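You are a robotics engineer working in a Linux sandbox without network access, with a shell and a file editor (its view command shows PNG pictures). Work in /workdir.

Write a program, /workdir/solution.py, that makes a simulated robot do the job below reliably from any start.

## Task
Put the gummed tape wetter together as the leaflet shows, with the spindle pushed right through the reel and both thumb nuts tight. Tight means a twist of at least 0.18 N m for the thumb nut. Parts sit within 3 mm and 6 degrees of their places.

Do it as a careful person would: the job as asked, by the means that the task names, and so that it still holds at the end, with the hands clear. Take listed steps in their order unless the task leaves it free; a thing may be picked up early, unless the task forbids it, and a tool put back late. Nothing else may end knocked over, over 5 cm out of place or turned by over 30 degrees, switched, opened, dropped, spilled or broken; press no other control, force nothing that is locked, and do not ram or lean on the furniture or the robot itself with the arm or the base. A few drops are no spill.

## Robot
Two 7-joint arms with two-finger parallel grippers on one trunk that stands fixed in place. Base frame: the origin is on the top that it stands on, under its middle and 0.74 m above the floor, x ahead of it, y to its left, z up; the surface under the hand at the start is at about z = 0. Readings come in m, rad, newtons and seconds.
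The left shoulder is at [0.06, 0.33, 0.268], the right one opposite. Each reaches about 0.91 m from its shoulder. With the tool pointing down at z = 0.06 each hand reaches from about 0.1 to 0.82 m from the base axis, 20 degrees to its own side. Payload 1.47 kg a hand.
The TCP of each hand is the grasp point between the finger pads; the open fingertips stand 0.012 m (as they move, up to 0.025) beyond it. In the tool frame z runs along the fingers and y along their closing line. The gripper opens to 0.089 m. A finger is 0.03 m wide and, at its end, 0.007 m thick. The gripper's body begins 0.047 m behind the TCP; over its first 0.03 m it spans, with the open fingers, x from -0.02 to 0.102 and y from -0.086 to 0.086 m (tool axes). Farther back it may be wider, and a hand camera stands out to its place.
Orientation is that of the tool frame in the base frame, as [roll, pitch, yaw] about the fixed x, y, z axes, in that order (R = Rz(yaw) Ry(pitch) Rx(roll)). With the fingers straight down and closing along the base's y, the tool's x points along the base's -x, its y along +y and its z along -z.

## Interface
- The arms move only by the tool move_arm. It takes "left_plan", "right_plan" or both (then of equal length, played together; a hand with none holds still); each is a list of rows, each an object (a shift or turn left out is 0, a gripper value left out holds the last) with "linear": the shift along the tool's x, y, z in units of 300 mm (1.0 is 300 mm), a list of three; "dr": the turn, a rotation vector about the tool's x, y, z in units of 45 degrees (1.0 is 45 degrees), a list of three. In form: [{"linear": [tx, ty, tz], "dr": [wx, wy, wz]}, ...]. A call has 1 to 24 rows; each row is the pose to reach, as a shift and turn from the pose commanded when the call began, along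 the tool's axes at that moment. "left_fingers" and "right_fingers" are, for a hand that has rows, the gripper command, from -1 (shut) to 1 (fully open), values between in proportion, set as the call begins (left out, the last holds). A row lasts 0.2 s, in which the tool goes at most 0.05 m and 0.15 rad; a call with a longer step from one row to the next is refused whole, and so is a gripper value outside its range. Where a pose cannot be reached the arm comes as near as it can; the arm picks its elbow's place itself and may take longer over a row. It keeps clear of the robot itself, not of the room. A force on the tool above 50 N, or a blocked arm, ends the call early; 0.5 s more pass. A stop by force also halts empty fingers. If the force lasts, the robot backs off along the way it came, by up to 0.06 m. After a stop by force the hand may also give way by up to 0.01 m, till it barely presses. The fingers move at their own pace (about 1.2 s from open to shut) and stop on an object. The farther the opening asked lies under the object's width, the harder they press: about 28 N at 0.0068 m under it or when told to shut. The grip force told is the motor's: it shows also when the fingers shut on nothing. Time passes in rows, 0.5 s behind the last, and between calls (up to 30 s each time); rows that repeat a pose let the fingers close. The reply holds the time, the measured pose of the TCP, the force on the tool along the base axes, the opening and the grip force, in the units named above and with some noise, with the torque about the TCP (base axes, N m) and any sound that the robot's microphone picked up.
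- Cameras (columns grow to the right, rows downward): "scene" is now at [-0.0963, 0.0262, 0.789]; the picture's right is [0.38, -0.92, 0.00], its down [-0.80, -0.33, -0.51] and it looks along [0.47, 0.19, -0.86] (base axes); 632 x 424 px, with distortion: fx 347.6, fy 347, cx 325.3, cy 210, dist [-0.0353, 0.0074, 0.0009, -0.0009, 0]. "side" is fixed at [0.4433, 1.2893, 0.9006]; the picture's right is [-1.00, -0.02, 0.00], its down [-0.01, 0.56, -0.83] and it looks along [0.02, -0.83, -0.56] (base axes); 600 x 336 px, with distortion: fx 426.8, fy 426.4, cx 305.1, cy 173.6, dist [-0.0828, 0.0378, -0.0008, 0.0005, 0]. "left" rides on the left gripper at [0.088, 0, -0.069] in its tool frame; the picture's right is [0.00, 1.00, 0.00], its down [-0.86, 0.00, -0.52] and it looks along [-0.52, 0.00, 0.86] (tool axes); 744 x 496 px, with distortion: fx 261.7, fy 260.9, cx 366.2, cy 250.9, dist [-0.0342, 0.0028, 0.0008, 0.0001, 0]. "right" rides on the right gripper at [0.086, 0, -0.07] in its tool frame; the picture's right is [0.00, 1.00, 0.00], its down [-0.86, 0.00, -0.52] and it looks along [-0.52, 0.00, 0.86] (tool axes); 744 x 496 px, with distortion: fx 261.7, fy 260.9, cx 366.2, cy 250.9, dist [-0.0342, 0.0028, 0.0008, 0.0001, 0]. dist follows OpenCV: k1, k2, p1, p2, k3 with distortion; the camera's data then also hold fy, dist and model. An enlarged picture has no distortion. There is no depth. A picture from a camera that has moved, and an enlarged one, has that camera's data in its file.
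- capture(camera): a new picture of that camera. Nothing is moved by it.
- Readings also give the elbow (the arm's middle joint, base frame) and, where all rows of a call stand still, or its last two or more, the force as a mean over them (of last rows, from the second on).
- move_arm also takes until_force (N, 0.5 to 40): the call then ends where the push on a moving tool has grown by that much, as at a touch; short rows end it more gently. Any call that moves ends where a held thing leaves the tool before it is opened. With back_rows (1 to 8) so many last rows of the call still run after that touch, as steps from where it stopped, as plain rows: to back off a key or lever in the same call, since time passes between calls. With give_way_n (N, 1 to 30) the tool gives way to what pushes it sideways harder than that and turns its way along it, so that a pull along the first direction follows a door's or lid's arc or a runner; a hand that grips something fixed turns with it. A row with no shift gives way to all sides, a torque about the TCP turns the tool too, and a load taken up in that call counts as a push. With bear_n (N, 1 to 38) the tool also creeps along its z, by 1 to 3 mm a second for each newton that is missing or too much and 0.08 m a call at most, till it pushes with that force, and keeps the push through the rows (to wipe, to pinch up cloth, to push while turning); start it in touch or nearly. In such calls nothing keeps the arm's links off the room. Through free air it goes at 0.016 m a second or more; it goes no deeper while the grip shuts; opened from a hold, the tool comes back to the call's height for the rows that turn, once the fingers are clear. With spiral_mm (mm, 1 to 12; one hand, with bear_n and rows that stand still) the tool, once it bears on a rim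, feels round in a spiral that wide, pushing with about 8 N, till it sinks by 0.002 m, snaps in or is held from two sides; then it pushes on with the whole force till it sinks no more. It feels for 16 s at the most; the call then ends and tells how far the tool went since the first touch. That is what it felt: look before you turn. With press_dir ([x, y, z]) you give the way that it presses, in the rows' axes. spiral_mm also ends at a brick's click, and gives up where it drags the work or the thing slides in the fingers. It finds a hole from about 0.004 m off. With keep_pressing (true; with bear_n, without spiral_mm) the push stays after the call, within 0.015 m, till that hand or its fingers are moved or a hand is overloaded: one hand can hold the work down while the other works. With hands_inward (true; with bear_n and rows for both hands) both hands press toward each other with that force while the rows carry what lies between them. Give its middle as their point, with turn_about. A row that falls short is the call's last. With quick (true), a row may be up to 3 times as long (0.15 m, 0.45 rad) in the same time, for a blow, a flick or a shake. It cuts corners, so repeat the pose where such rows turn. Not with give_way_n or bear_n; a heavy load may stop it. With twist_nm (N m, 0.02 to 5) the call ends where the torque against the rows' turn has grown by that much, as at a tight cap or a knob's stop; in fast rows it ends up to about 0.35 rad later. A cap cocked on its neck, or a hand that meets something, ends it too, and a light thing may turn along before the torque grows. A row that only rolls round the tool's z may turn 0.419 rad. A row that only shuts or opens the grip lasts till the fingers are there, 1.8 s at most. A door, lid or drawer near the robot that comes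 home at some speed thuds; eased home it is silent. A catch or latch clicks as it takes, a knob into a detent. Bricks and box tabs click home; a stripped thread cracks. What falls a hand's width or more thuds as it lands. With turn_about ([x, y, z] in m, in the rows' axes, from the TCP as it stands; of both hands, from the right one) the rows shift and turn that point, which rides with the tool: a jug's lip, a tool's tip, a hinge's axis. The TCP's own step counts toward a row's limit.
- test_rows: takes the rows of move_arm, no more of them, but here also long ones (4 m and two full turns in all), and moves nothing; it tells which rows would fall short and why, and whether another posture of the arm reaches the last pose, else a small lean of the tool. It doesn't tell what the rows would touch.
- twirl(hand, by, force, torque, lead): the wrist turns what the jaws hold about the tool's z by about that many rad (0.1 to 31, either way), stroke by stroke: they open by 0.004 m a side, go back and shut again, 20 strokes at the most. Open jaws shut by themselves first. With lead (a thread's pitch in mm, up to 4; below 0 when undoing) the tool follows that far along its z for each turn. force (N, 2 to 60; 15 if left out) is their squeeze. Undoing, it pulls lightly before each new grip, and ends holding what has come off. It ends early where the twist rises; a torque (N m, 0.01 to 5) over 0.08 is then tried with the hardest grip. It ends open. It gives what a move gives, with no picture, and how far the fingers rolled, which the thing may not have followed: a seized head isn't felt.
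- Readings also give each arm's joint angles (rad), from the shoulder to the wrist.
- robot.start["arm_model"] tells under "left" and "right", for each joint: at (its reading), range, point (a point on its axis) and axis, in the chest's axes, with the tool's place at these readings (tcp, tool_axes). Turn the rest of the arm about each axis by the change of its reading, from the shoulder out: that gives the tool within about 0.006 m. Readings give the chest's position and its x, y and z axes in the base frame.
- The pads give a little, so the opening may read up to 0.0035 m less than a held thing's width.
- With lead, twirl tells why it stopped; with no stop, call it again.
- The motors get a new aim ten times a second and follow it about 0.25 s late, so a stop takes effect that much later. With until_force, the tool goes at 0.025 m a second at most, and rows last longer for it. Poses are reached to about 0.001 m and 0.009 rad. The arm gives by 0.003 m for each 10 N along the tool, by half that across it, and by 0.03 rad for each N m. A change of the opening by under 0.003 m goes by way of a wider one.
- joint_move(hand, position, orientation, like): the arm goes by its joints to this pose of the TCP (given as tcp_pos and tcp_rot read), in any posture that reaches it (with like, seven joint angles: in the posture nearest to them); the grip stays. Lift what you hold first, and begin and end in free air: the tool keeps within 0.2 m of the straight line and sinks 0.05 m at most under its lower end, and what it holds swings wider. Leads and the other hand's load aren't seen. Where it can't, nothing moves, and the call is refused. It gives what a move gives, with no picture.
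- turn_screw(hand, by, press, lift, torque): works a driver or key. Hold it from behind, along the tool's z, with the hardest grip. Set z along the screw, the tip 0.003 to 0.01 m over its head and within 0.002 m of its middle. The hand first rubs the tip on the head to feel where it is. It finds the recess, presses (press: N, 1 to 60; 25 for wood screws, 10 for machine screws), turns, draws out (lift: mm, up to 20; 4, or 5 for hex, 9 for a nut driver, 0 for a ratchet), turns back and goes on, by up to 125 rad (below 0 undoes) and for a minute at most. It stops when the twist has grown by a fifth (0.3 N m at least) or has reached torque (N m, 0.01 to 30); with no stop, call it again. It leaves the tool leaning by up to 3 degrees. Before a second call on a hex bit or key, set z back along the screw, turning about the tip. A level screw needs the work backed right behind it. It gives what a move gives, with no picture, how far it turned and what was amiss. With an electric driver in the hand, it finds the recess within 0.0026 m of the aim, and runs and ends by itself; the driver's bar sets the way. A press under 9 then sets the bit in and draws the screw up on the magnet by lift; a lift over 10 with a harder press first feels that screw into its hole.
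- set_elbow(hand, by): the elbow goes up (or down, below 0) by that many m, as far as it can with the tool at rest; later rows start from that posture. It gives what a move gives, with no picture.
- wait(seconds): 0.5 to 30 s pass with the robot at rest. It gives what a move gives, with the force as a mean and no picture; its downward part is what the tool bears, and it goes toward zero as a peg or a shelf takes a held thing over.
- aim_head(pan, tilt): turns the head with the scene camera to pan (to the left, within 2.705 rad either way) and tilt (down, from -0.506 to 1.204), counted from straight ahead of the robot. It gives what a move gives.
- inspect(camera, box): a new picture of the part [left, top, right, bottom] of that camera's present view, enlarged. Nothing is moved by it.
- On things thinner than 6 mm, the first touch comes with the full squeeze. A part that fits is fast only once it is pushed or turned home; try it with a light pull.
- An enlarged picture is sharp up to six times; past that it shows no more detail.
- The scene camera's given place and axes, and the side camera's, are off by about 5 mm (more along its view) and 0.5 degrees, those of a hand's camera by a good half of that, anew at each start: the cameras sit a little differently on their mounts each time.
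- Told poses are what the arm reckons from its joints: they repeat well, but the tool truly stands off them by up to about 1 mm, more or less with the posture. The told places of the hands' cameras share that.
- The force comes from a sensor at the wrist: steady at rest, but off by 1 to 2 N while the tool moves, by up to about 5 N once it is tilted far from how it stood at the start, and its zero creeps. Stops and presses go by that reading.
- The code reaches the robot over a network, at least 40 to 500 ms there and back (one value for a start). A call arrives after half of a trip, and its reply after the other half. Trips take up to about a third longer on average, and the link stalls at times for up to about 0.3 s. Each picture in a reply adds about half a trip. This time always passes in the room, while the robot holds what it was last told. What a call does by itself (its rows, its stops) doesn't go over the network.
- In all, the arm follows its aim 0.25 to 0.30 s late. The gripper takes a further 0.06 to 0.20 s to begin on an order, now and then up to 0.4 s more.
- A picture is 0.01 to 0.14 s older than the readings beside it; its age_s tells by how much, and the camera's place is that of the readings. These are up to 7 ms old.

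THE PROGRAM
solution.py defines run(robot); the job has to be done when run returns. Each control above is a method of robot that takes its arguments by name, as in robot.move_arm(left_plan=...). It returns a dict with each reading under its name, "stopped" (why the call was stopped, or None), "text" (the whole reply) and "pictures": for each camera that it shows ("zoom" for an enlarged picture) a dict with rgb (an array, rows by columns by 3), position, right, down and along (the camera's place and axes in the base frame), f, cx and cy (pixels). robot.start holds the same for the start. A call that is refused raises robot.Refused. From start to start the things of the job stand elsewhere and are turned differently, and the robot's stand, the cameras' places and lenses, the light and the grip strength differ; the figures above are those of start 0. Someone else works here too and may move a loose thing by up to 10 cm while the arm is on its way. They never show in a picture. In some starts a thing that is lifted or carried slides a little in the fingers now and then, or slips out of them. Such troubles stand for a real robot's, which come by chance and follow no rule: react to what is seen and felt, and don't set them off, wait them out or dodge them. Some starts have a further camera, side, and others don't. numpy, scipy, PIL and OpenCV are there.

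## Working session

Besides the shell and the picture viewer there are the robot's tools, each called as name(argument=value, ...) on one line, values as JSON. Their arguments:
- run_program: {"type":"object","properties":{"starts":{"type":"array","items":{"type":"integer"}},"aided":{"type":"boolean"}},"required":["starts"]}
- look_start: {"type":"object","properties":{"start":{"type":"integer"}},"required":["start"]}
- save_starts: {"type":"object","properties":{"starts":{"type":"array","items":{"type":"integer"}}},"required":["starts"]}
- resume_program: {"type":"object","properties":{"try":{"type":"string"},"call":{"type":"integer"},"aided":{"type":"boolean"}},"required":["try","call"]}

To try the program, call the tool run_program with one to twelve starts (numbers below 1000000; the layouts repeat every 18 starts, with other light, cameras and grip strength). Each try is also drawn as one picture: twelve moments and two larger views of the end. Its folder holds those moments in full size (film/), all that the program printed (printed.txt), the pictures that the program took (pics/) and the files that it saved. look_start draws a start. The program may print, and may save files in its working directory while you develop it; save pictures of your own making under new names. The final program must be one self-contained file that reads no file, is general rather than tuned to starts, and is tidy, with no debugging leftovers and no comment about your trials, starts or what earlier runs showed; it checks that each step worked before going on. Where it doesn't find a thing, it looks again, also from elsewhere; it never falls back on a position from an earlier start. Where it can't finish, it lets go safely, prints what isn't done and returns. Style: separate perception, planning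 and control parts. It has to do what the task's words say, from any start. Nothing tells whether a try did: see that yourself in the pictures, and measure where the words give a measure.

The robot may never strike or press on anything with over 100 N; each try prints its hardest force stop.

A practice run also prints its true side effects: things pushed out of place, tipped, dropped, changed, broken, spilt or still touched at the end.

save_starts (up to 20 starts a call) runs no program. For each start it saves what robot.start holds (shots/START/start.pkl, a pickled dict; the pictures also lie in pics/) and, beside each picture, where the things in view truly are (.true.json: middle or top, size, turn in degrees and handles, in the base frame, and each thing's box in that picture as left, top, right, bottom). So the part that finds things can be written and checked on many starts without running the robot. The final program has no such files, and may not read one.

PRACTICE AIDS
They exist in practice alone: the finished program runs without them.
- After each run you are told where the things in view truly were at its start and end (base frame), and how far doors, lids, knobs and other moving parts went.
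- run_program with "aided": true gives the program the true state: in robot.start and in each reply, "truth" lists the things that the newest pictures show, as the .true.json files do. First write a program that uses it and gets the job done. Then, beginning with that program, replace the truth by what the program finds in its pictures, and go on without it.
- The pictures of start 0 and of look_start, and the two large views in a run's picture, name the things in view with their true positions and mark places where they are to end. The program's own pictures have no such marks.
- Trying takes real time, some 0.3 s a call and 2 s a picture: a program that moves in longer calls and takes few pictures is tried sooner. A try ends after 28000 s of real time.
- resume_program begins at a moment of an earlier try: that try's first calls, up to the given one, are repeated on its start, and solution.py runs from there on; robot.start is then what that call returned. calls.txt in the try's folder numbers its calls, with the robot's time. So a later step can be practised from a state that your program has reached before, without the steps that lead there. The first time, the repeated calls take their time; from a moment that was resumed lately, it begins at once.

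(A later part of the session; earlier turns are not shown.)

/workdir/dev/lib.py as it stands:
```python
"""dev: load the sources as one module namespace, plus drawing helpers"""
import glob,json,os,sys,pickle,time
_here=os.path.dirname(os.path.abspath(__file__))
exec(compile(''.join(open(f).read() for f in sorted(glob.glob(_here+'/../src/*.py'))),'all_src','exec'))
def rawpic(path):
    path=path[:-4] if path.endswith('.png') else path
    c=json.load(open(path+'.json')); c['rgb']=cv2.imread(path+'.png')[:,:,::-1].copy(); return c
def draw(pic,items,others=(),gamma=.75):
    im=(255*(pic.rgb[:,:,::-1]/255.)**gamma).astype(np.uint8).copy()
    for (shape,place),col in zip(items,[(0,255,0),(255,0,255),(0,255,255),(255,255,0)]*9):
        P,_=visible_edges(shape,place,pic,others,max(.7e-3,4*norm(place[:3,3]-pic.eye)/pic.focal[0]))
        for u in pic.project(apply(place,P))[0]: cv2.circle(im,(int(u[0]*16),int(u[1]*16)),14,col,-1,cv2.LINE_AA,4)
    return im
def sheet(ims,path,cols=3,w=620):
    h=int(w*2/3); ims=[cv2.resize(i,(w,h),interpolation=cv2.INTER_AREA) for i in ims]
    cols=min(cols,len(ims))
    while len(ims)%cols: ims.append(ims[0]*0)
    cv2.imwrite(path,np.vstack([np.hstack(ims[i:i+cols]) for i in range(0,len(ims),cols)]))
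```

```bash
cd /workdir; head -c 29500 src/4_plan.py
```

```text
# =============================================================================================
# Planning: the arms, the room around them, grasps and routes
# =============================================================================================

RANDOM = np.random.default_rng(0)


class Arm:
    """The kinematics of one arm, for many postures at a time."""

    def __init__(self, model, chest):
        self.zero = np.array(model["at"])
        self.low, self.high = np.array(model["range"]).T
        self.points = apply(chest, model["point"])
        self.axes = unit(np.array(model["axis"]) @ chest[:3, :3].T)
        self.tool = pose(model["tcp"])
        self.tool[:3, :3] = Rotation.from_matrix(np.array(model["tool_axes"]).T).as_matrix()
        self.tool = chest @ self.tool
        self.shoulder = self.points[0]

    def forward(self, postures):
        """The joints' points and axes and the tool's pose."""
        carried = np.tile(np.eye(4), (len(postures), 1, 1))
        points, axes = [], []
        for point, axis, angles in zip(self.points, self.axes, (postures - self.zero).T):
            points.append(carried[:, :3, :3] @ point + carried[:, :3, 3])
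            axes.append(carried[:, :3, :3] @ axis)
            cross = np.cross(np.eye(3), axis)
            joint = np.tile(np.eye(4), (len(postures), 1, 1))
            joint[:, :3, :3] += np.sin(angles)[:, None, None] * cross + (1 - np.cos(angles))[:, None, None] * (cross @ cross)
            joint[:, :3, 3] = point - joint[:, :3, :3] @ point
            carried = carried @ joint
        return np.stack(points, 1), np.stack(axes, 1), carried @ self.tool

    def tool_at(self, posture):
        return self.forward(np.array([posture]))[2][0]

    def solve(self, targets, seeds, locked, rounds=25):
        """Postures near the seeds that reach the targets with one joint locked, and whether they do."""
        postures = np.array(seeds, float)
        for _ in range(rounds):
            points, axes, tools = self.forward(postures)
            turn = Rotation.from_matrix(targets[:, :3, :3] @ tools[:, :3, :3].swapaxes(1, 2)).as_rotvec()
            error = np.c_[targets[:, :3, 3] - tools[:, :3, 3], 0.3 * turn]
            slopes = np.concatenate([np.cross(axes, tools[:, None, :3, 3] - points), 0.3 * axes], 2)
            slopes[:, locked] = 0
            step = (slopes @ np.linalg.solve(slopes.swapaxes(1, 2) @ slopes + 2e-4 * np.eye(6), error[..., None]))[..., 0]
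            postures += step / np.maximum(1, norm(step, axis=1) / 0.5)[:, None]
            postures[:, :6] = np.clip(postures[:, :6], self.low[:6] + 0.06, self.high[:6] - 0.06)
        return postures, norm(error, axis=1) < 0.5 * MM

    def reach(self, targets, swivel=0.0):
        """Postures for the targets with the elbow up or, given a swivel of the forearm, to one side."""
        toward = targets[:, :3, 3] - self.shoulder
        seeds = np.tile([0, 0, 0, 1.8, 0, 1.3, 0.0], (len(targets), 1))
        seeds[:, 0] = np.arctan2(toward[:, 1], toward[:, 0]) * self.axes[0, 2]
        _, axes, tools = self.forward(seeds)
        seeds[:, 6] = np.arctan2((np.cross(tools[:, :3, 0], targets[:, :3, 0]) * axes[:, 6]).sum(1),
                                 (tools[:, :3, 0] * targets[:, :3, 0]).sum(1))
        postures, reached = self.solve(targets, seeds, 2)
        if swivel:
            for share in (0.25, 0.5, 0.75, 1, 1):
                postures[:, 4] = swivel * share
                postures, reached = self.solve(targets, postures, 4, 8)
        postures[:, 6] = (postures[:, 6] + np.pi) % (2 * np.pi) - np.pi
        return postures, reached & (abs(postures[:, 6]) < self.high[6] - 0.12)

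    def strain(self, postures):
        """A cost for joints near their ends and for an arm near full stretch."""
        points = self.forward(postures)[0]
        spare = np.minimum(postures - self.low, self.high - postures)
        stretch = norm(points[:, 4] - self.shoulder, axis=1)
        return (np.maximum(0, 1 - spare / [0.4, 0.4, 0.4, 0.25, 0.4, 0.4, 0.8]) ** 2).sum(1) * 3 \
            + np.maximum(0, (stretch - 0.61) / 0.02) ** 2

    def column(self):
        """Balls (x, y, z, radius) round the part of the arm that stays where it is."""
        x, y, top = self.shoulder
        return np.array([(x, y, 0, 0.066), (x - 0.07, y, 0.025, 0.032), *((x, y, z, 0.056) for z in np.arange(0.025, top + 0.02, 0.025))])

    def links(self, postures):
        """Balls round the links: those of the shoulder first, those of the wrist last."""
        points, axes, tools = self.forward(postures)
        shoulder, elbow, wrist = points[:, 0], points[:, 3], points[:, 4]
        upward, inward = unit(points[:, 2] - shoulder), -np.sign(self.shoulder[1]) * axes[:, 1]
        backward = axes[:, 4] * np.sign(self.axes[4] @ (self.points[3] - self.points[4]))
        flange = tools[:, :3, 3] - 0.19 * tools[:, :3, 2]
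        balls = [(shoulder + up * upward + aside * inward, 0.062)
                 for up, aside in ((0, 0), (0, 0.06), (0.07, 0.06), (0.14, 0.045), (0.2, 0.01))]
        balls += [(elbow + side * 0.04 * axes[:, 3], 0.06) for side in (-1, 1)]
        balls += [(wrist + back * backward, 0.058) for back in (0.31, 0.25, 0.19, 0.13)]
        balls += [(wrist + back * backward + side * 0.033 * axes[:, 5], 0.052) for back in (0.07, 0) for side in (-1, 1)]
        balls += [(points[:, 6] + (flange - points[:, 6]) * share, 0.045) for share in (-0.7, 0, 1)]
        return np.stack([np.c_[centres, np.full(len(centres), radius)] for centres, radius in balls], 1)

    def balls(self, postures):
        """Balls round the whole arm with its hand."""
        hand = np.array([(0, 0, -0.02, 0.06), (0, 0, -0.07, 0.085), (0, 0, -0.13, 0.06), (0.09, 0, -0.08, 0.03)])
        hands = np.tile(hand, (len(postures), 1, 1))
        hands[..., :3] = riding(self.forward(postures)[2], hand[:, :3])
        return np.hstack([self.links(postures), hands])

    def downward(self, spots):
        """Poses of the tool pointing down, from bearing and reach about the shoulder, height and turn."""
        return np.array([pose((*self.shoulder[:2], 0), Z * bearing) @ pose((reach, 0, height), Z * turn) @ DOWN
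                         for bearing, reach, height, turn in spots])

    @cached_property
    def roaming(self):
        """Postures spread over the arm's range, with the tool pointing down."""
        spots = RANDOM.uniform((-1.8, 0.17, 0.14, -np.pi), (2.2, 0.55, 0.5, np.pi), (3000, 4))
        tools = self.downward(spots * (np.sign(self.shoulder[1]), 1, 1, 1))
        found = [self.reach(part, swivel) for part, swivel in zip(np.split(tools, 5), (0, 0, 0, -0.8, 0.8))]
        return np.vstack([postures[reached] for postures, reached in found])


def fixed_balls(arms):
    return np.vstack([POLE, *(arm.column() for arm in arms.values())])


def surface_points(shape, spacing):
    """Points spread over the faces of a shape made of boxes."""
    points = []
    for corners in shape.corners:
        low, high = corners.min(0), corners.max(0)
        block = grid(*(np.linspace(a, b, max(2, round((b - a) / spacing) + 1)) for a, b in zip(low, high)))
        points.append(block[(np.isclose(block, low) | np.isclose(block, high)).any(1)])
    return np.vstack(points)


@lru_cache(None)
def hand_points(opening_mm):
    fine = surface_points(hand_shape(opening_mm), 0.008)
    coarse = surface_points(hand_shape(opening_mm), 0.018)
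    return np.vstack([fine[fine[:, 2] > -0.03], coarse[coarse[:, 2] <= -0.03], surface_points(CAMERA_BODY, 0.015)])


def ball_gaps(balls, others):
    """The least gap from each ball to any of the others."""
    gaps = cdist(balls[..., :3].reshape(-1, 3), others[:, :3]) - others[:, 3]
    return gaps.min(1).reshape(balls.shape[:-1]) - balls[..., 3]


def riding(tools, points):
    """Where points that ride on the tool are, for each of its poses."""
    return points @ tools[:, :3, :3].swapaxes(1, 2) + tools[:, None, :3, 3]


def lowest(tools, points):
    return (points @ tools[:, 2, :3].T + tools[:, 2, 3]).min(0)


def rider_gaps(tools, points, balls):
    """The least gap between some balls and points that ride on the tool, for each of its poses."""
    middle = (points.min(0) + points.max(0)) / 2
    gaps = cdist(riding(tools, middle[None])[:, 0], balls[:, :3]) - balls[:, 3] - norm(points - middle, axis=1).max()
    for tool, row in zip(tools, gaps):
        near = row < 0.06
        if near.any():
            row[near] = cdist(balls[near, :3], apply(tool, points)).min(1) - balls[near, 3]
    return gaps.min(1)


class Room:
    """What is known of the place: the things in it, its walls and the robot's own fixed parts."""
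    FAR = 0.06

    def __init__(self, arms):
        self.arms, self.fixed = arms, fixed_balls(arms)
        self.things = []
        self.walls = np.zeros((0, 3))    # each as its normal's x and y, and its distance from the origin
        self.spots = np.zeros((0, 3))    # points well inside the bench top
        self.floor = 0.0                 # how high unknown things may stand
        self.shunned = []                # stances that have not worked out

    @property
    def frame(self):
        return self.find(FRAME)[0]

    def find(self, kind):
        return [thing for thing in self.things if thing.kind is kind]

    def bodies(self, skip=()):
        return [thing.body for thing in self.things if thing not in skip]

    def missing(self):
        return [kind for kind, count in STOCK.items() if len(self.find(kind)) < count and kind is not BUNDLE]

    def mistrust(self, hand, tools):
        """A cost for poses of the tool that are like those that have not worked out, or near them."""
        changes = [tools - stance.work for stance in self.shunned if stance.hand == hand]
        return sum(5 * (norm(change, axis=(1, 2)) < 0.2) + 3 * (norm(change[:, :3, 3], axis=1) < 0.05) for change in changes)

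    def move_frame(self, place):
        """Notes a new place for the frame, with the parts that are in it."""
        change = place @ inv(self.frame.place)
        for thing in self.things:
            if thing.step or thing.kind is FRAME:
                thing.place = change @ thing.place

    def set_bench(self, bench, half):
        """Walls stand behind the bench and beyond its right end."""
        self.walls = np.array([(*bench[:2, axis], bench[:2, axis] @ bench[:2, 3] + half[axis] + gap)
                               for axis, gap in ((0, 0.12), (1, 0.01))])
        spots = apply(bench, grid(*(np.linspace(0.055 - h, h - 0.055, int(h / 0.016)) for h in half), [0]))
        reach = np.min([norm(spots - arm.shoulder, axis=1) for arm in self.arms.values()], 0)
        self.spots = spots[reach < 0.9]

    def point_gaps(self, points, skip=(), radius=0.0):
        """How far points (or balls) are from things and walls, up to FAR. The bench does not count."""
        flat = points.reshape(-1, 3)
        radius = np.broadcast_to(radius, points.shape[:-1]).reshape(-1)
        gaps = np.full(len(flat), self.FAR)
        for normal_x, normal_y, offset in self.walls:
            gaps = np.minimum(gaps, offset - flat[:, :2] @ (normal_x, normal_y) - radius)
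        for shape, place in [*self.bodies(skip), (POST, np.eye(4))]:
            corners = shape.hull_points()
            local = apply(inv(place), flat)
            outside = np.maximum(corners.min(0) - local, local - corners.max(0)).max(1) - radius
            near = np.flatnonzero(outside < self.FAR)
            for chunk in np.array_split(near, len(near) // 20000 + 1) if len(near) else ():
                gaps[chunk] = np.minimum(gaps[chunk], shape.distance(local[chunk]) - radius[chunk])
        return gaps.reshape(points.shape[:-1])

    def hand_gaps(self, tools, points, skip=()):
        """The least gap round points that ride on the tool, for each of its poses."""
        return np.minimum(self.point_gaps(riding(tools, points), skip).min(1), rider_gaps(tools, points, self.fixed))

    def arm_gaps(self, hand, postures):
        """The least gap round the links. Of the other arm only the column counts."""
        links = self.arms[hand].links(postures)[:, 2:]
        others = np.vstack([POLE, self.arms[other_hand(hand)].column()])
        gaps = np.minimum(self.point_gaps(links[..., :3], radius=links[..., 3]), ball_gaps(links, others))
        return np.minimum(gaps.min(1), ball_gaps(links[:, -5:], self.arms[hand].column()).min(1) + 0.01)

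    def roomy(self, hand, height, gap):
        """Those of the arm's roaming postures that have the tool over a height and a gap all round."""
        postures = self.arms[hand].roaming
        tools = self.arms[hand].forward(postures)[2]
        hands = self.arms[hand].balls(postures)[:, -4:]
        gaps = np.minimum(self.point_gaps(hands[..., :3], radius=hands[..., 3]), ball_gaps(hands, self.fixed)).min(1)
        return postures[(tools[:, 2, 3] > height) & (gaps + 0.015 > gap) & (self.arm_gaps(hand, postures) > gap)]


def other_hand(hand):
    return HANDS[1 - HANDS.index(hand)]


@dataclass(eq=False)
class Stance:
    """A way for an arm to stand ready at `ready` and go straight on from there to `work`."""
    hand: str
    work: np.ndarray
    ready: np.ndarray
    posture: np.ndarray          # at `ready`
    work_posture: np.ndarray
    cost: float
    index: int                   # which of the asked poses it is for


def stances(room, hand, works, readies, opening, skip=(), least_gap=2 * MM, swivels=(0,)):
    """The stances that reach the asked poses and keep clear of everything, cheapest first."""
    arm, works, readies = room.arms[hand], np.array(works), np.array(readies)
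    points = hand_points(round(opening / MM))
    found = []
    index = np.flatnonzero(lowest(works, points) > room.floor + 1.2 * MM)
    gaps = np.full(len(works), np.nan)
    for swivel in swivels if len(index) else ():
        low, reached = arm.reach(works[index], swivel)
        high, also = arm.solve(readies[index], low, 4 if swivel else 2, 12)
        good = reached & also & (abs(high[:, 6]) < arm.high[6] - 0.12)
        if not good.any():
            continue
        low, high, chosen = low[good], high[good], index[good]
        fresh = chosen[np.isnan(gaps[chosen])]
        if len(fresh):
            halfway = works[fresh].copy()
            halfway[:, :3, 3] = (works[fresh, :3, 3] + readies[fresh, :3, 3]) / 2
            gaps[fresh] = np.min([room.hand_gaps(tools, points, skip) for tools in (works[fresh], halfway, readies[fresh])], 0)
        arm_gaps = np.minimum(room.arm_gaps(hand, low), room.arm_gaps(hand, high))
        costs = np.maximum(arm.strain(low), arm.strain(high)) + 2 * abs(swivel) \
            + 0.04 / np.maximum(gaps[chosen], MM) + 0.08 / np.maximum(arm_gaps, MM) \
            + 10 * np.arccos(np.clip(-works[chosen, 2, 2], -1, 1)) \
            + room.mistrust(hand, works[chosen])
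        found += [Stance(hand, works[i], readies[i], high[k], low[k], costs[k], i)
                  for k, i in enumerate(chosen) if gaps[i] > least_gap and arm_gaps[k] > 3 * MM]
    return sorted(found, key=lambda stance: stance.cost)


HOVER, CLEAR = 0.09, 0.035       # how far off the hand stands ready to pick, and a part to go in
PICK_PLAY, PUT_PLAY = 0.014, 0.008   # how much wider than the part the fingers stand then
SWIVELS = (0, -0.7, 0.7, -1.4, 1.4)


@dataclass(eq=False)
class Goal:
    """Where a part is to be put, and the straight way out of there."""
    place: np.ndarray
    way_out: np.ndarray
    travel: float
    step: Step = None


def goal_of(step, frame):
    return Goal(step.seat(frame), frame[:3, :3] @ step.way_out, step.travel * MM, step)


@dataclass(eq=False)
class Hold:
    """How a part sits in a hand."""
    tool: np.ndarray             # the tool's pose in the part's frame
    width: float
    cost: float = 0.0


def holds_of(thing, grips, pitches):
    """The ways to hold a part, the upright and deep ones first."""
    holds = [Hold(grip.tool(pitch, depth, thing.place[2, 3]), grip.width * MM,
                  0.1 * abs(pitch) + 3 * (depth < grip.depths[0]) + 4 * (grip is not thing.kind.grips[0]))
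             for grip, pitch in product(grips, pitches) for depth in grip.depths]
    holds = [hold for hold in holds
             if thing.kind.shape.distance(apply(hold.tool, hand_points(round(hold.width / MM) + 2))).min() > 0]
    return sorted(holds, key=lambda hold: hold.cost)


def plan_picks(room, hand, thing, hold):
    works = thing.place @ thing.kind.alike() @ hold.tool
    return stances(room, hand, works, works @ pose(-HOVER * Z), hold.width + PICK_PLAY, [thing], swivels=SWIVELS)


def plan_puts(room, hand, thing, hold, goal):
    works = goal.place @ thing.kind.alike() @ hold.tool
    readies = pose(goal.way_out * (goal.travel + CLEAR)) @ works
    return stances(room, hand, works, readies, hold.width + PUT_PLAY, [thing], MM, SWIVELS)


@dataclass(eq=False)
class Transfer:
    hold: Hold
    pick: Stance
    put: Stance
    goal: Goal
    onward: float = 0.0          # the cost of what is left to do after it

    @property
    def cost(self):
        carry = joint_span(self.pick.posture, self.put.posture)
        return self.hold.cost + self.pick.cost + self.put.cost + 3 * carry + self.onward


def cheapest(options):
    return min(filter(None, options), key=lambda option: option.cost, default=None)


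def plan_transfer(room, thing, goal):
    """The best way to bring a part to its goal in one grip, if there is one."""
    best = None
    pitches = (0,) if thing.kind in (REEL, NUT) else LEANS[:5]
    for hold, hand in product(holds_of(thing, thing.kind.grips[:1], pitches), HANDS):
        if best and best.hold.cost + best.pick.cost < hold.cost + 3:
            break
        puts = plan_puts(room, hand, thing, hold, goal)
        picks = plan_picks(room, hand, thing, hold) if puts else []
        best = cheapest([best, *(Transfer(hold, pick, put, goal) for pick, put in product(picks[:8], puts[:8]))])
    return best


def free_goals(room, thing, near):
    """Places on the bench with room for a hand all round, the nearest first."""
    spots = room.spots
    gaps = np.min([room.point_gaps(spots + (0, 0, z), [thing], 0.03) for z in (0.01, 0.08)], 0)
    off_columns = np.min([norm(spots[:, :2] - arm.shoulder[:2], axis=1) for arm in room.arms.values()], 0)
    merit = 8 * gaps + 4 * np.minimum(off_columns, 0.3) + 4 * np.minimum(norm(spots, axis=1), 0.22) \
        - norm(spots[:, :2] - near[:2], axis=1)
    merit[(gaps < 0.015) | (spots[:, 0] < 0.05)] = -np.inf
    while merit.max() > -np.inf:
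        spot = spots[merit.argmax()]
        merit[norm(spots - spot, axis=1) < 0.06] = -np.inf
        for turn in (0,) if thing.kind is NUT else (0, 90, -90, 180)[:4 // len(thing.kind.flips)]:
            yield Goal(pose(spot + Z * thing.kind.rest, Z * (yaw_of(thing.place) + turn * DEG)), Z, 0.02)


def plan_relay(room, thing, goal):
    """A transfer to a free place on the bench from where the part can go on to its goal."""
    picks = []
    for hold, hand in product(holds_of(thing, thing.kind.grips, (*LEANS, -45, 45)), HANDS):
        if len(picks) < 4 or hold.cost < picks[0][0] - 3:
            picks += [(hold.cost + pick.cost, hold, pick) for pick in plan_picks(room, hand, thing, hold)[:1]]
            picks.sort(key=lambda pick: pick[0])
    best, lying = None, thing.place
    for stop in islice(free_goals(room, thing, lying[:3, 3]), 24 if picks else 0):
        thing.place = stop.place
        onward = plan_transfer(room, thing, goal)
        thing.place = lying
        for _, hold, pick in picks[:6] if onward else ():
            puts = plan_puts(room, pick.hand, thing, hold, stop)
            best = cheapest([best, *(Transfer(hold, pick, put, stop, onward.cost) for put in puts[:8])])
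        if best and best.put.cost < 10 + best.pick.cost / 2 and onward and onward.pick.cost < 6:
            break
    return best


def joint_span(a, b):
    """Roughly how far the arm's outer parts go between two postures."""
    return norm((a - b) * (0.55, 0.5, 0.35, 0.4, 0.25, 0.25, 0.12), axis=-1)


class Course:
    """The room that an arm has, with what it holds, on its way between two postures."""

    def __init__(self, room, hand, ends, points, skip, balls):
        self.room, self.hand, self.arm = room, hand, room.arms[hand]
        self.points, self.skip, self.balls = points, skip, balls
        self.ends, self.end_gaps = ends, self.gaps(ends)

    def gaps(self, postures):
        """For each posture the gaps round the hand, round the links, to the other arm and over the bench."""
        tools = self.arm.forward(postures)[2]
        to_other = np.minimum(rider_gaps(tools, self.points, self.balls),
                              ball_gaps(self.arm.links(postures)[:, 2:], self.balls).min(1))
        return np.c_[self.room.hand_gaps(tools, self.points, self.skip), self.room.arm_gaps(self.hand, postures),
                     to_other, lowest(tools, self.points) - self.room.floor]

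    def advance(self, start, end, margin):
        """How far a straight move keeps the margin; near the two ends it may be as close as it is there."""
        path = np.linspace(start, end, int(joint_span(start, end) / 0.02) + 2)
        for first in range(1, len(path), 16):
            chunk = path[first:first + 16]
            wanted = (self.end_gaps + 3 * margin * joint_span(chunk[:, None], self.ends)[..., None]).min(1) - 2 * MM
            tight = (self.gaps(chunk) < np.minimum(wanted, margin)).any(1)
            if tight.any():
                return path[max(0, first + tight.argmax() - 2)]
        return end

    def passable(self, route, margin):
        return all(self.advance(start, end, margin) is end for start, end in zip(route, route[1:]))

    def arches(self):
        """Routes that go straight, and then ever higher and closer to the shoulder."""
        arm, (start, goal) = self.arm, self.ends
        yield [start, goal]
        for height, inward in ((0.14, 0), (0.19, 0), (0.24, 0), (0.14, 0.5), (0.3, 0), (0.22, 1), (0.3, 0.5), (0.37, 1)):
            tools = arm.forward(self.ends)[2]
            tools[:, 2, 3] = np.maximum(tools[:, 2, 3], height)
            outward = tools[:, :2, 3] - arm.shoulder[:2]
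            tools[:, :2, 3] += inward * (0.27 * unit(outward) - outward)
            vias = arm.solve(tools, self.ends, 2)[0]
            vias[:, 6] = np.clip(vias[:, 6], arm.low[6] + 0.1, arm.high[6] - 0.1)
            yield [start, *vias[abs(vias - self.ends).max(1) > 0.03], goal]

    def explore(self, margin):
        """A route through postures drawn at random, found by growing a tree of clear moves from either end."""
        trees = [[[end]] for end in self.ends]

        def grow(tree, target):
            route = min(tree, key=lambda route: joint_span(route[-1], target))
            reached = self.advance(route[-1], target, margin)
            if reached is target or joint_span(route[-1], reached) > 0.03:
                tree.append([*route, reached])
            return reached is target

        for turn, target in enumerate(RANDOM.choice(self.room.roomy(self.hand, self.room.floor + 0.04, margin), 400)):
            grow(trees[turn % 2], target)
            if grow(trees[1 - turn % 2], trees[turn % 2][-1][-1]):
                return self.shortened(trees[0][-1] + trees[1][-1][-2::-1], margin)
        return None

    def shortened(self, route, margin):
        for _ in range(2):
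            route = [stop for a, b in zip(route, route[1:]) for stop in (a, (a + b) / 2)] + route[-1:]
            kept, index = route[:1], 0
            while index < len(route) - 1:
                index = next((far for far in range(len(route) - 1, index + 1, -1)
                              if self.passable([route[index], route[far]], margin)), index + 1)
                kept.append(route[index])
            route = kept
        return route


def plain_moves(arm, start, end):
    """Divides a move till the tool keeps so near to a straight line that joint_move goes it without a detour."""
    spots = arm.forward(np.linspace(start, end, 9))[2][:, :3, 3]
    bulge = norm(spots - np.linspace(spots[0], spots[-1], 9), axis=1).max()
    if bulge < 0.14 and spots[:, 2].min() > spots[[0, -1], 2].min() - 0.03:
        return [end]
    return plain_moves(arm, start, (start + end) / 2) + plain_moves(arm, (start + end) / 2, end)


def plan_route(course, thorough):
    """Waypoints in joint space along a course, as low and direct as is clear, or None."""
    if course.end_gaps[1, :3].min() < -4 * MM:
        return None
    arches = list(course.arches())
    route = next((route for margin in (0.025, 0.013) for route in arches if course.passable(route, margin)), None)
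    if route is None and thorough:
        route = course.explore(0.015)
    return route and [stop for start, end in zip(route, route[1:]) for stop in plain_moves(course.arm, start, end)]


def plan_parking(room, hand, posture, busy, passed):
    """Postures that are better out of the way than the present one, best first.

    The busy balls are where work is to be done, the passed ones lie on the way there.
    """
    arm = room.arms[hand]
    postures = np.vstack([posture, room.roomy(hand, max(0.25, room.floor + 0.05), 0.025)])
    balls = arm.balls(postures)
    crowding = sum(weight * (ramp(ball_gaps(balls, avoid), 0.06, -0.06) ** 2).sum(1)
                   for weight, avoid in ((40, busy), (6, passed)))
    across = np.maximum(0, 0.15 - balls[:, -4, 1] * np.sign(arm.shoulder[1]))
    costs = crowding + joint_span(postures, posture) + 4 * across * (crowding[0] > 0.3)
    return [postures[index] for index in np.argsort(costs)[:12] if costs[index] < costs[0] - 0.3]


def coverage(room, picture, cells, tool=None, balls=None):
    """How well a hand's picture shows each point, or would from another pose of the tool (0 to 1)."""
    move, balls = (np.eye(4), picture.balls) if tool is None else (tool @ inv(picture.tool), balls)
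    eye, moved = apply(move, picture.eye), apply(inv(move), cells)
    quality = ramp(norm(cells - eye, axis=1), 0.66, 0.5) * ramp(unit(eye - cells)[:, 2], 0.5, 0.72)
    quality *= picture.inside(picture.project(moved)[0], 25)
    seen = np.flatnonzero(quality)
    quality[seen] *= ~(behind_balls(eye, cells[seen], balls)
                       | behind_bodies(eye, cells[seen], [(shape, move @ place) for shape, place in picture.blockers[1:]]
                                       + [picture.blockers[0], *room.bodies()], 4 * MM))
    return quality


def plan_views(room, hand, picture, cells, height):
    """Stances from which the hand's camera might look over the bench, each with how well it shows the cells."""
    arm = room.arms[hand]
    tools = arm.downward(grid(np.arange(-100, 101, 25) * DEG, (0.24, 0.36, 0.48), [height], np.arange(0, 360, 45) * DEG))
    return [(stance, coverage(room, picture, cells, stance.work,
                              np.vstack([room.fixed, arm.links(stance.posture[None])[0, :-3]])))
            for stance in stances(room, hand, tools, tools, 0.089, least_gap=0.03) if stance.cost < 6]


def plan_calibration(room, hand, frame):
    """Three stances from which the hand's camera sees the frame from different sides."""
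    spots = grid((-0.08, 0, 0.08), np.arange(0, 360, 30), (0.16, 0.21))
    tools = np.array([frame @ pose((x, 0, z), Z * turn * DEG) @ DOWN for x, turn, z in spots])
    found = stances(room, hand, tools, tools, 0.089, least_gap=0.02)
    chosen = []
    for _ in range(3):
        def cost(stance):
            turns = [angle_between(stance.work[:3, 0], other.work[:3, 0]) for other in chosen]
            return stance.cost + 10 * abs(spots[stance.index, 0]) - 6 * min([*turns, 1.6])
        chosen += sorted(found, key=cost)[:1]
    return sorted(chosen, key=lambda stance: stance.posture[6])


def plan_strokes(room, hand, posture, upright, nut, balls):
    """The least and the most that the tool may be turned about its z from the upright pose over a nut."""
    arm = room.arms[hand]
    angles = np.arange(-24, 25) * 0.1
    tools = np.array([upright @ turned(Z, angle) for angle in angles])
    wrist = posture[6] + angles * np.sign(arm.axes[6] @ arm.tool[:3, 2])
    points = hand_points(round((NUT.grips[0].width * MM + PUT_PLAY) / MM))
    gaps = np.minimum(room.hand_gaps(tools, points, [nut]), rider_gaps(tools, points, balls))
    free = (gaps > min(2 * MM, gaps[24] - 0.5 * MM)) & (abs(wrist) < arm.high[6] - 0.2)
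    back, on = (np.argmin(np.r_[side, False]) for side in (free[23::-1], free[25:]))
    return -0.1 * min(back, 24 - on), 0.1 * on


def squared_hold(found, planned, kind):
    """The hold once the shut fingers have centred the part and squared it up with their pads."""
    part = inv(found)
    turns = part @ kind.alike()
    nominal = inv(planned)
    part = turns[np.einsum("nij,ij->n", turns[:, :3, :3], nominal[:3, :3]).argmax()]
    result = pose(turn=Y * rotvec(part @ planned)[1]) @ nominal
    result[:3, 3] = part[0, 3], nominal[1, 3], part[2, 3]
    return inv(result)
```

```bash
cd /workdir; tail -c +29501 src/4_plan.py; cat dev/dry.py; ls runs dev
```

```text
"""kinematic dry run of the whole job with true places: python dry.py layouts..."""
from truth import *
import builtins, traceback
BENCHES=pickle.load(open('/workdir/dev/benches.pkl','rb'))
def bench_of(i):
    if i in BENCHES: return BENCHES[i]
    L=room_of(i).find(LEAFLET)[0].place
    j=min(BENCHES,key=lambda j: abs(yaw_of(room_of(j).find(LEAFLET)[0].place)-yaw_of(L))+apart(room_of(j).find(LEAFLET)[0].place,L))
    return BENCHES[j]
class R:
    class Refused(Exception): pass
STAT={}
import lib
G=lib.__dict__
def prints(*a):
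    if str(a[0]).startswith(('Setback','Not done','The tape')) or VERB: builtins.print('   ',*a)
G['print']=prints
class FakeBody(Body):
    def __init__(s,robot):
        s.q={h:np.array(robot.start[h+'_joint angles']) for h in HANDS}; s.w={h:.0888 for h in HANDS}
        s.arms={h:Arm(robot.start['arm_model'][h],pose(robot.start['chest position'])) for h in HANDS}
        s.aims={h:s.tool(h) for h in HANDS}; s.mounts={h:np.eye(4) for h in HANDS}; s.wide={}; s.start=robot.start; s.readings={'stopped':None}
        s.T0={h:s.tool(h) for h in HANDS}
    def tool(s,h): return s.arms[h].tool_at(s.q[h])
    def posture(s,h): return s.q[h].copy()
    def opening(s,h): return s.w[h]
    def force(s,h): return np.zeros(3)
    def call(s,*a,**k): return None
    def swing(s,h,p,tool=None):
        STAT['swings']+=1; STAT['span']+=joint_span(s.q[h],p)
        load=JOB.pilot.load
        if load and load.hand==h:
            STAT['carry']+=joint_span(s.q[h],p); STAT['high']=max(STAT['high'],s.arms[h].tool_at(p)[2,3])
        if VERB: builtins.print('      swing',h,p.round(2),s.arms[h].tool_at(p)[:3,3])
        s.q[h]=np.array(p); s.aims[h]=s.tool(h)
    def glide(s,h,*legs,**o):
        goal=legs[-1][0]; stop=None
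        who=sys._getframe(1).f_code.co_name
        if 'until_force' in o and who in('fit','insert','push_home'): goal=shifted(goal,.005*unit(s.tool(h)[:3,3]-goal[:3,3])); stop='force'
        if 'until_force' in o and who=='set_down': goal=shifted(goal,.02*Z); stop='force'
        q,ok=s.arms[h].solve(goal[None],[s.q[h]],2)
        if not ok[0]: builtins.print('    glide out of reach',who)
        s.q[h]=q[0]; s.aims[h]=goal; return stop
    def settle(s,h,goal,across): return s.glide(h,(goal,.01))
    def fingers(s,h,o): s.w[h]=o if o>0 else s.w[h]-PICK_PLAY
    def picture(s,h):
        d=dict(s.start['pictures'][h]); c=s.tool(h)@inv(s.T0[h])@camera_pose(d)
        d.update(position=c[:3,3],right=c[:3,0],down=c[:3,1],along=c[:3,2]); STAT['pics']+=1
        return s.hand_picture(h,d)
    def head_picture(s,*a): return s.picture('left')
G['Body']=FakeBody
G['Colours']=lambda p:p
def take_stock(s,pictures,cells,kinds=STOCK):
    for t in TRUE:
        if t.kind in kinds and t not in s.room.things: s.room.things.append(t)
Scout.take_stock=take_stock
G['fit_edges']=lambda shape,guess,pics,*a,**k: Fit(guess,.9 if pics else 0,1,np.eye(4))
Scout.sight=lambda *a:None; Scout.sight_load=lambda *a:None; Scout.sight_seat=lambda *a:True
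Room.missing=lambda s:[]
def screw(s,hand,nut):
    body=s.body; up=body.tool(hand); STAT.setdefault('strokes',[]).append(np.round(plan_strokes(s.room,hand,body.posture(hand),up,nut,body.balls(other_hand(hand))),1).tolist())
Fitter.screw_down=screw
_ex=Course.explore
def ex(s,m):
    t=time.time(); r=_ex(s,m); STAT['explore'].append((len(r) if r else 0,round(time.time()-t,1))); return r
Course.explore=ex
_pr=G['plan_route']
def pr(c,thorough):
    r=_pr(c,thorough)
    if r is None and thorough:
        builtins.print('      FAIL',c.hand,'from',c.arm.tool_at(c.ends[0])[:3,3],c.ends[0].round(2),'to',c.arm.tool_at(c.ends[1])[:3,3],c.ends[1].round(2),'gaps',(c.end_gaps/MM).round().tolist(),'other',JOB.body.tool(other_hand(c.hand))[:3,3],JOB.body.q[other_hand(c.hand)].round(2),'w',round(JOB.body.w[c.hand]/MM),flush=True)
        STAT['fails']=STAT.get('fails',0)+1
        if STAT['fails']>int(os.environ.get('FAILS',99)): raise KeyError('enough')
    return r
G['plan_route']=pr
VERB='-v' in sys.argv
for i in [int(a) for a in sys.argv[1:] if a.isdigit()]:
    STAT.clear(); STAT.update(swings=0,span=0,carry=0,high=0,pics=0,explore=[])
    r=R(); r.start=start_of(i); TRUE=room_of(i).things; G['find_bench']=lambda v:bench_of(i)
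    t=time.time(); JOB=Job(r)
    try: JOB.run()
    except KeyError: pass
    except Exception: traceback.print_exc()
    builtins.print(i,{k:round(float(v),2) if isinstance(v,float) else v for k,v in STAT.items()},'cpu',round(time.time()-t),flush=True)
dev:
benches.pkl
benches.py
dry.py
e_refuse.py
e_spindle.py
lib.py
meas1.py
meas2.py
meas3.py
meas4.py
meas5.py
mont.py
sv.py
t1.py
t10.py
t11.py
t12.py
t13.py
t14.py
t2.py
t3.py
t4.py
t5.py
t6.py
t7.py
t8.py
t9.py
truth.py
util.py
x_base.py
x_dev.py
x_head.py
x_survey.py
x_tw.py

runs:
002_start17
003_start17
004_start17
005_start17
006_start17
007_start17
008_start17
009_start17
010_start17
011_start0
011_start13
011_start15
011_start3
011_start5
011_start6
011_start7
011_start8
012_start18
012_start21
013_start19
013_start20
013_start21
013_start22
013_start23
013_start24
013_start25
013_start26
013_start27
013_start28
013_start29
013_start30
014_start31
014_start35
015_start31
016_start36
016_start37
016_start38
016_start39
016_start40
016_start41
016_start42
016_start43
016_start44
017_start39
```

```bash
cd /workdir; grep -H Setback runs/01[3-6]*/printed.txt | cut -c1-170; echo; grep -n -A3 "twists" runs/016_start44/log.txt | cut -c1-200 | tail -40; cat dev/e_spindle.py
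```

```text
runs/014_start31/printed.txt:[134] Setback: the spindle has slipped out of the fingers.
runs/014_start31/printed.txt:[309] Setback: the tear bar is caught 14 mm before its seat.
runs/014_start35/printed.txt:[80] Setback: the spindle is not where it was.
runs/016_start36/printed.txt:[264] Setback: the tear bar is caught 14 mm before its seat.
runs/016_start37/printed.txt:[130] Setback: the trough is caught 6 mm before its seat.
runs/016_start37/printed.txt:[180] Setback: joint_move was refused: it found no way there; nothing moved.
runs/016_start37/printed.txt:[182] Setback: no clear route for the left arm.
runs/016_start37/printed.txt:[274] Setback: no clear route for the right arm.
runs/016_start37/printed.txt:[274] Setback: no clear route for the right arm.
runs/016_start37/printed.txt:[275] Setback: no clear route for the right arm.
runs/016_start37/printed.txt:[275] Setback: no clear route for the right arm.
runs/016_start37/printed.txt:[276] Setback: no clear route for the right arm.
runs/016_start37/printed.txt:[276] Setback: no clear route for the right arm.
runs/016_start37/printed.txt:[277] Setback: no clear route for the right arm.
runs/016_start37/printed.txt:[277] Setback: no clear route for the right arm.
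runs/016_start37/printed.txt:[278] Setback: no clear route for the right arm.
runs/016_start37/printed.txt:[278] Setback: no clear route for the right arm.
runs/016_start38/printed.txt:[91] Setback: no clear route for the left arm.
runs/016_start38/printed.txt:[161] Setback: joint_move was refused: it found no way there; nothing moved.
runs/016_start38/printed.txt:[166] Setback: joint_move was refused: it found no way there; nothing moved.
runs/016_start38/printed.txt:[181] Setback: no clear route for the left arm.
runs/016_start39/printed.txt:[109] Setback: joint_move was refused: it found no way there; nothing moved.
runs/016_start39/printed.txt:[144] Setback: joint_move was refused: it found no way there; nothing moved.
runs/016_start39/printed.txt:[145] Setback: joint_move was refused: it found no way there; nothing moved.
runs/016_start39/printed.txt:[146] Setback: joint_move was refused: it found no way there; nothing moved.
runs/016_start39/printed.txt:[147] Setback: joint_move was refused: it found no way there; nothing moved.
runs/016_start39/printed.txt:[149] Setback: joint_move was refused: it found no way there; nothing moved.
runs/016_start39/printed.txt:[150] Setback: joint_move was refused: it found no way there; nothing moved.
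runs/016_start39/printed.txt:[151] Setback: joint_move was refused: it found no way there; nothing moved.
runs/016_start39/printed.txt:[152] Setback: joint_move was refused: it found no way there; nothing moved.
runs/016_start39/printed.txt:[153] Setback: joint_move was refused: it found no way there; nothing moved.
runs/016_start39/printed.txt:[154] Setback: joint_move was refused: it found no way there; nothing moved.
runs/016_start40/printed.txt:[99] Setback: joint_move was refused: it found no way there; nothing moved.
runs/016_start40/printed.txt:[236] Setback: the guide roller is not where it was.
runs/016_start41/printed.txt:[390] Setback: the thumb nut is not where it was.
runs/016_start42/printed.txt:[57] Setback: no clear route for the left arm.
runs/016_start42/printed.txt:[57] Setback: no clear route for the left arm.
runs/016_start42/printed.txt:[57] Setback: no clear route for the right arm.
runs/016_start42/printed.txt:[57] Setback: no clear route for the left arm.
runs/016_start42/printed.txt:[57] Setback: no clear route for the left arm.
runs/016_start42/printed.txt:[57] Setback: no clear route for the right arm.
runs/016_start42/printed.txt:[57] Setback: no clear route for the right arm.
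runs/016_start42/printed.txt:[57] Setback: no clear route for the left arm.
runs/016_start42/printed.txt:[57] Setback: no clear route for the left arm.
runs/016_start42/printed.txt:[57] Setback: no clear route for the right arm.
runs/016_start43/printed.txt:[71] Setback: the reel has slipped out of the fingers.
runs/016_start43/printed.txt:[188] Setback: joint_move was refused: it found no way there; nothing moved.
runs/016_start43/printed.txt:[246] Setback: joint_move was refused: it found no way there; nothing moved.
runs/016_start43/printed.txt:[247] Setback: no clear route for the left arm.
runs/016_start43/printed.txt:[250] Setback: joint_move was refused: it found no way there; nothing moved.
runs/016_start43/printed.txt:[251] Setback: no clear route for the left arm.
runs/016_start43/printed.txt:[254] Setback: joint_move was refused: it found no way there; nothing moved.
runs/016_start43/printed.txt:[257] Setback: joint_move was refused: it found no way there; nothing moved.
runs/016_start43/printed.txt:[259] Setback: joint_move was refused: it found no way there; nothing moved.
runs/016_start43/printed.txt:[259] Setback: no clear route for the left arm.
runs/016_start44/printed.txt:[133] Setback: the trough is caught 77 mm before its seat.
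runs/016_start44/printed.txt:[144] Setback: the trough is caught 78 mm before its seat.
runs/016_start44/printed.txt:[183] Setback: the wetting roller is caught 3 mm before its seat.

--
586:   twists [0.   0.03 0.05 0.04 0.04 0.04 0.1  0.08 0.1  0.08 0.1  0.09]
587-  [540] t=761.1 move_arm right n=1 p=[0.4015, -0.1613, 0.0841] w=0.0332 F=[-0.3, -0.1, 0.5] 
588-  [541] t=762.8 move_arm right n=5 p=[0.4022, -0.1623, 0.0838] w=0.0332 F=[0.0, -0.9, 2.7] 
589-  [542] t=764.0 move_arm right n=1 p=[0.4021, -0.1622, 0.0843] w=0.0257 F=[-0.8, -0.6, 3.8] 
--
601:   twists [0.   0.03 0.02 0.03 0.03 0.03 0.06 0.07 0.1  0.07 0.09 0.09]
602-  [554] t=774.5 move_arm right n=1 p=[0.4018, -0.1615, 0.0841] w=0.0335 F=[-0.7, -0.1, 0.8] 
603-  [555] t=776.1 move_arm right n=5 p=[0.4022, -0.1627, 0.0837] w=0.0335 F=[-0.4, -0.2, 0.8] 
604-  [556] t=777.4 move_arm right n=1 p=[0.4023, -0.1626, 0.0842] w=0.0257 F=[-1.8, -0.5, 3.5] 
--
626:   twists [0.   0.05 0.04 0.04 0.04 0.05 0.09 0.04 0.08 0.07 0.07 0.04]
627-  [576] t=802.6 move_arm right n=1 p=[0.4023, -0.1613, 0.0841] w=0.0335 F=[-0.7, -0.1, 0.7] 
628-  [577] t=804.2 move_arm right n=5 p=[0.4023, -0.163, 0.0837] w=0.0335 F=[-1.3, -1.1, 3.6] 
629-  [578] t=805.6 move_arm right n=1 p=[0.4021, -0.1622, 0.0842] w=0.0251 F=[-1.7, -1.1, 4.3] 
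--
651:   twists [ 0.    0.04  0.04  0.05  0.04  0.11  0.04  0.04  0.06  0.07  0.08 -0.04]
652-  [598] t=831.6 move_arm right n=1 p=[0.4012, -0.1613, 0.0841] w=0.0332 F=[-0.6, -0.4, 0.6] 
653-  [599] t=833.2 move_arm right n=5 p=[0.4021, -0.1624, 0.0838] w=0.0332 F=[-0.8, -0.1, 0.7] 
654-  [600] t=834.7 move_arm right n=1 p=[0.4019, -0.1624, 0.0842] w=0.0257 F=[-1.8, -0.3, 3.5] 
--
666:   twists [0.   0.02 0.01 0.02 0.03 0.11 0.04 0.13 0.11 0.11 0.06 0.07]
667-  [612] t=845.6 move_arm right n=1 p=[0.4015, -0.1613, 0.0841] w=0.0332 F=[-0.5, 0.0, 0.7] 
668-  [613] t=847.3 move_arm right n=5 p=[0.4021, -0.1623, 0.0838] w=0.0332 F=[-0.9, 0.0, 0.6] 
669-  [614] t=848.5 move_arm right n=1 p=[0.4022, -0.1622, 0.0843] w=0.0257 F=[-0.6, -0.6, 2.0] 
--
681:   twists [ 0.    0.02  0.01  0.02  0.02 -0.    0.05  0.05  0.04  0.08  0.06 -0.  ]
682-  [626] t=859.2 move_arm right n=1 p=[0.4017, -0.1613, 0.0842] w=0.0335 F=[-0.9, -0.1, 0.6] 
683-  [627] t=860.8 move_arm right n=5 p=[0.4015, -0.1628, 0.0837] w=0.0335 F=[-0.7, 0.0, 0.9] 
684-  [628] t=862.0 move_arm right n=1 p=[0.402, -0.1628, 0.0843] w=0.0257 F=[-1.7, -0.4, 3.6] 
--
701:   twists [ 0.    0.03  0.05 -0.01  0.03  0.05  0.08  0.06  0.07  0.09  0.1   0.13]
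702-  [644] t=879.7 move_arm right n=1 p=[0.4021, -0.162, 0.0836] w=0.0332 F=[-0.5, 0.8, 2.7] 
703-  [645] t=881.3 move_arm right n=5 p=[0.4019, -0.1624, 0.0835] w=0.0332 F=[-1.2, -0.6, 2.4] 
704-  [646] t=882.8 move_arm right n=1 p=[0.4021, -0.1622, 0.084] w=0.0257 F=[-0.4, 0.1, 2.5] 
--
708:   twists [0.   0.16 0.2  0.28]
709-  [650] t=886.9 move_arm right n=1 p=[0.402, -0.163, 0.0838] w=0.0335 F=[-0.5, 0.6, 2.5] 
710-  [651] t=888.3 move_arm right n=4 p=[0.4021, -0.1615, 0.1254] w=0.0335 F=[-0.9, 0.1, 0.8] 
711-  [653] fit111 frame sup 0.85 len 1.707 at [ 0.303 -0.276 -0.003] d [-0.2  0.8  0.4] [ 0.   0.  -0.1]

def run(robot):
    _S.update(n=0,truth={},fit=0,stock=0); _LOG.clear()
    r=_Spy(robot); body=Body(r); room=Room(body.arms)
    frame=pose((0.443,0.183,0),Z*-135*DEG)
    hand='left'
    body.glide(hand,(shifted(body.tool(hand),0.12*Z),0.03))
    body.picture(hand)
    for i,(x,y,z,turn) in enumerate([(-0.11+0.088,-0.016,0.14,0),(-0.11+0.088,0.016,0.14,0),(-0.11-0.088,-0.016,0.14,180)]):
        # camera at tool x +0.088 -> with DOWN tool x = -frame x
        tool=frame@pose((x+ (0.03 if turn==0 else -0.03),y,z+0.02),Z*turn*DEG)@DOWN
        post,ok=body.arms[hand].reach(tool[None])
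        print(ok)
        if not ok[0]: continue
        body.swing(hand,post[0],tool)
        p=body.picture(hand)
        cv2.imwrite(f'w{i}.png',p.rgb[:,:,::-1])
        p=body.close_up(hand,apply(frame,grid((-0.125,-0.095),(-0.03,0.03),(0.065,0.095))))
        cv2.imwrite(f'z{i}.png',p.rgb[:,:,::-1])
    open('log.txt','w').write('\n'.join(_LOG)+'\n')
```

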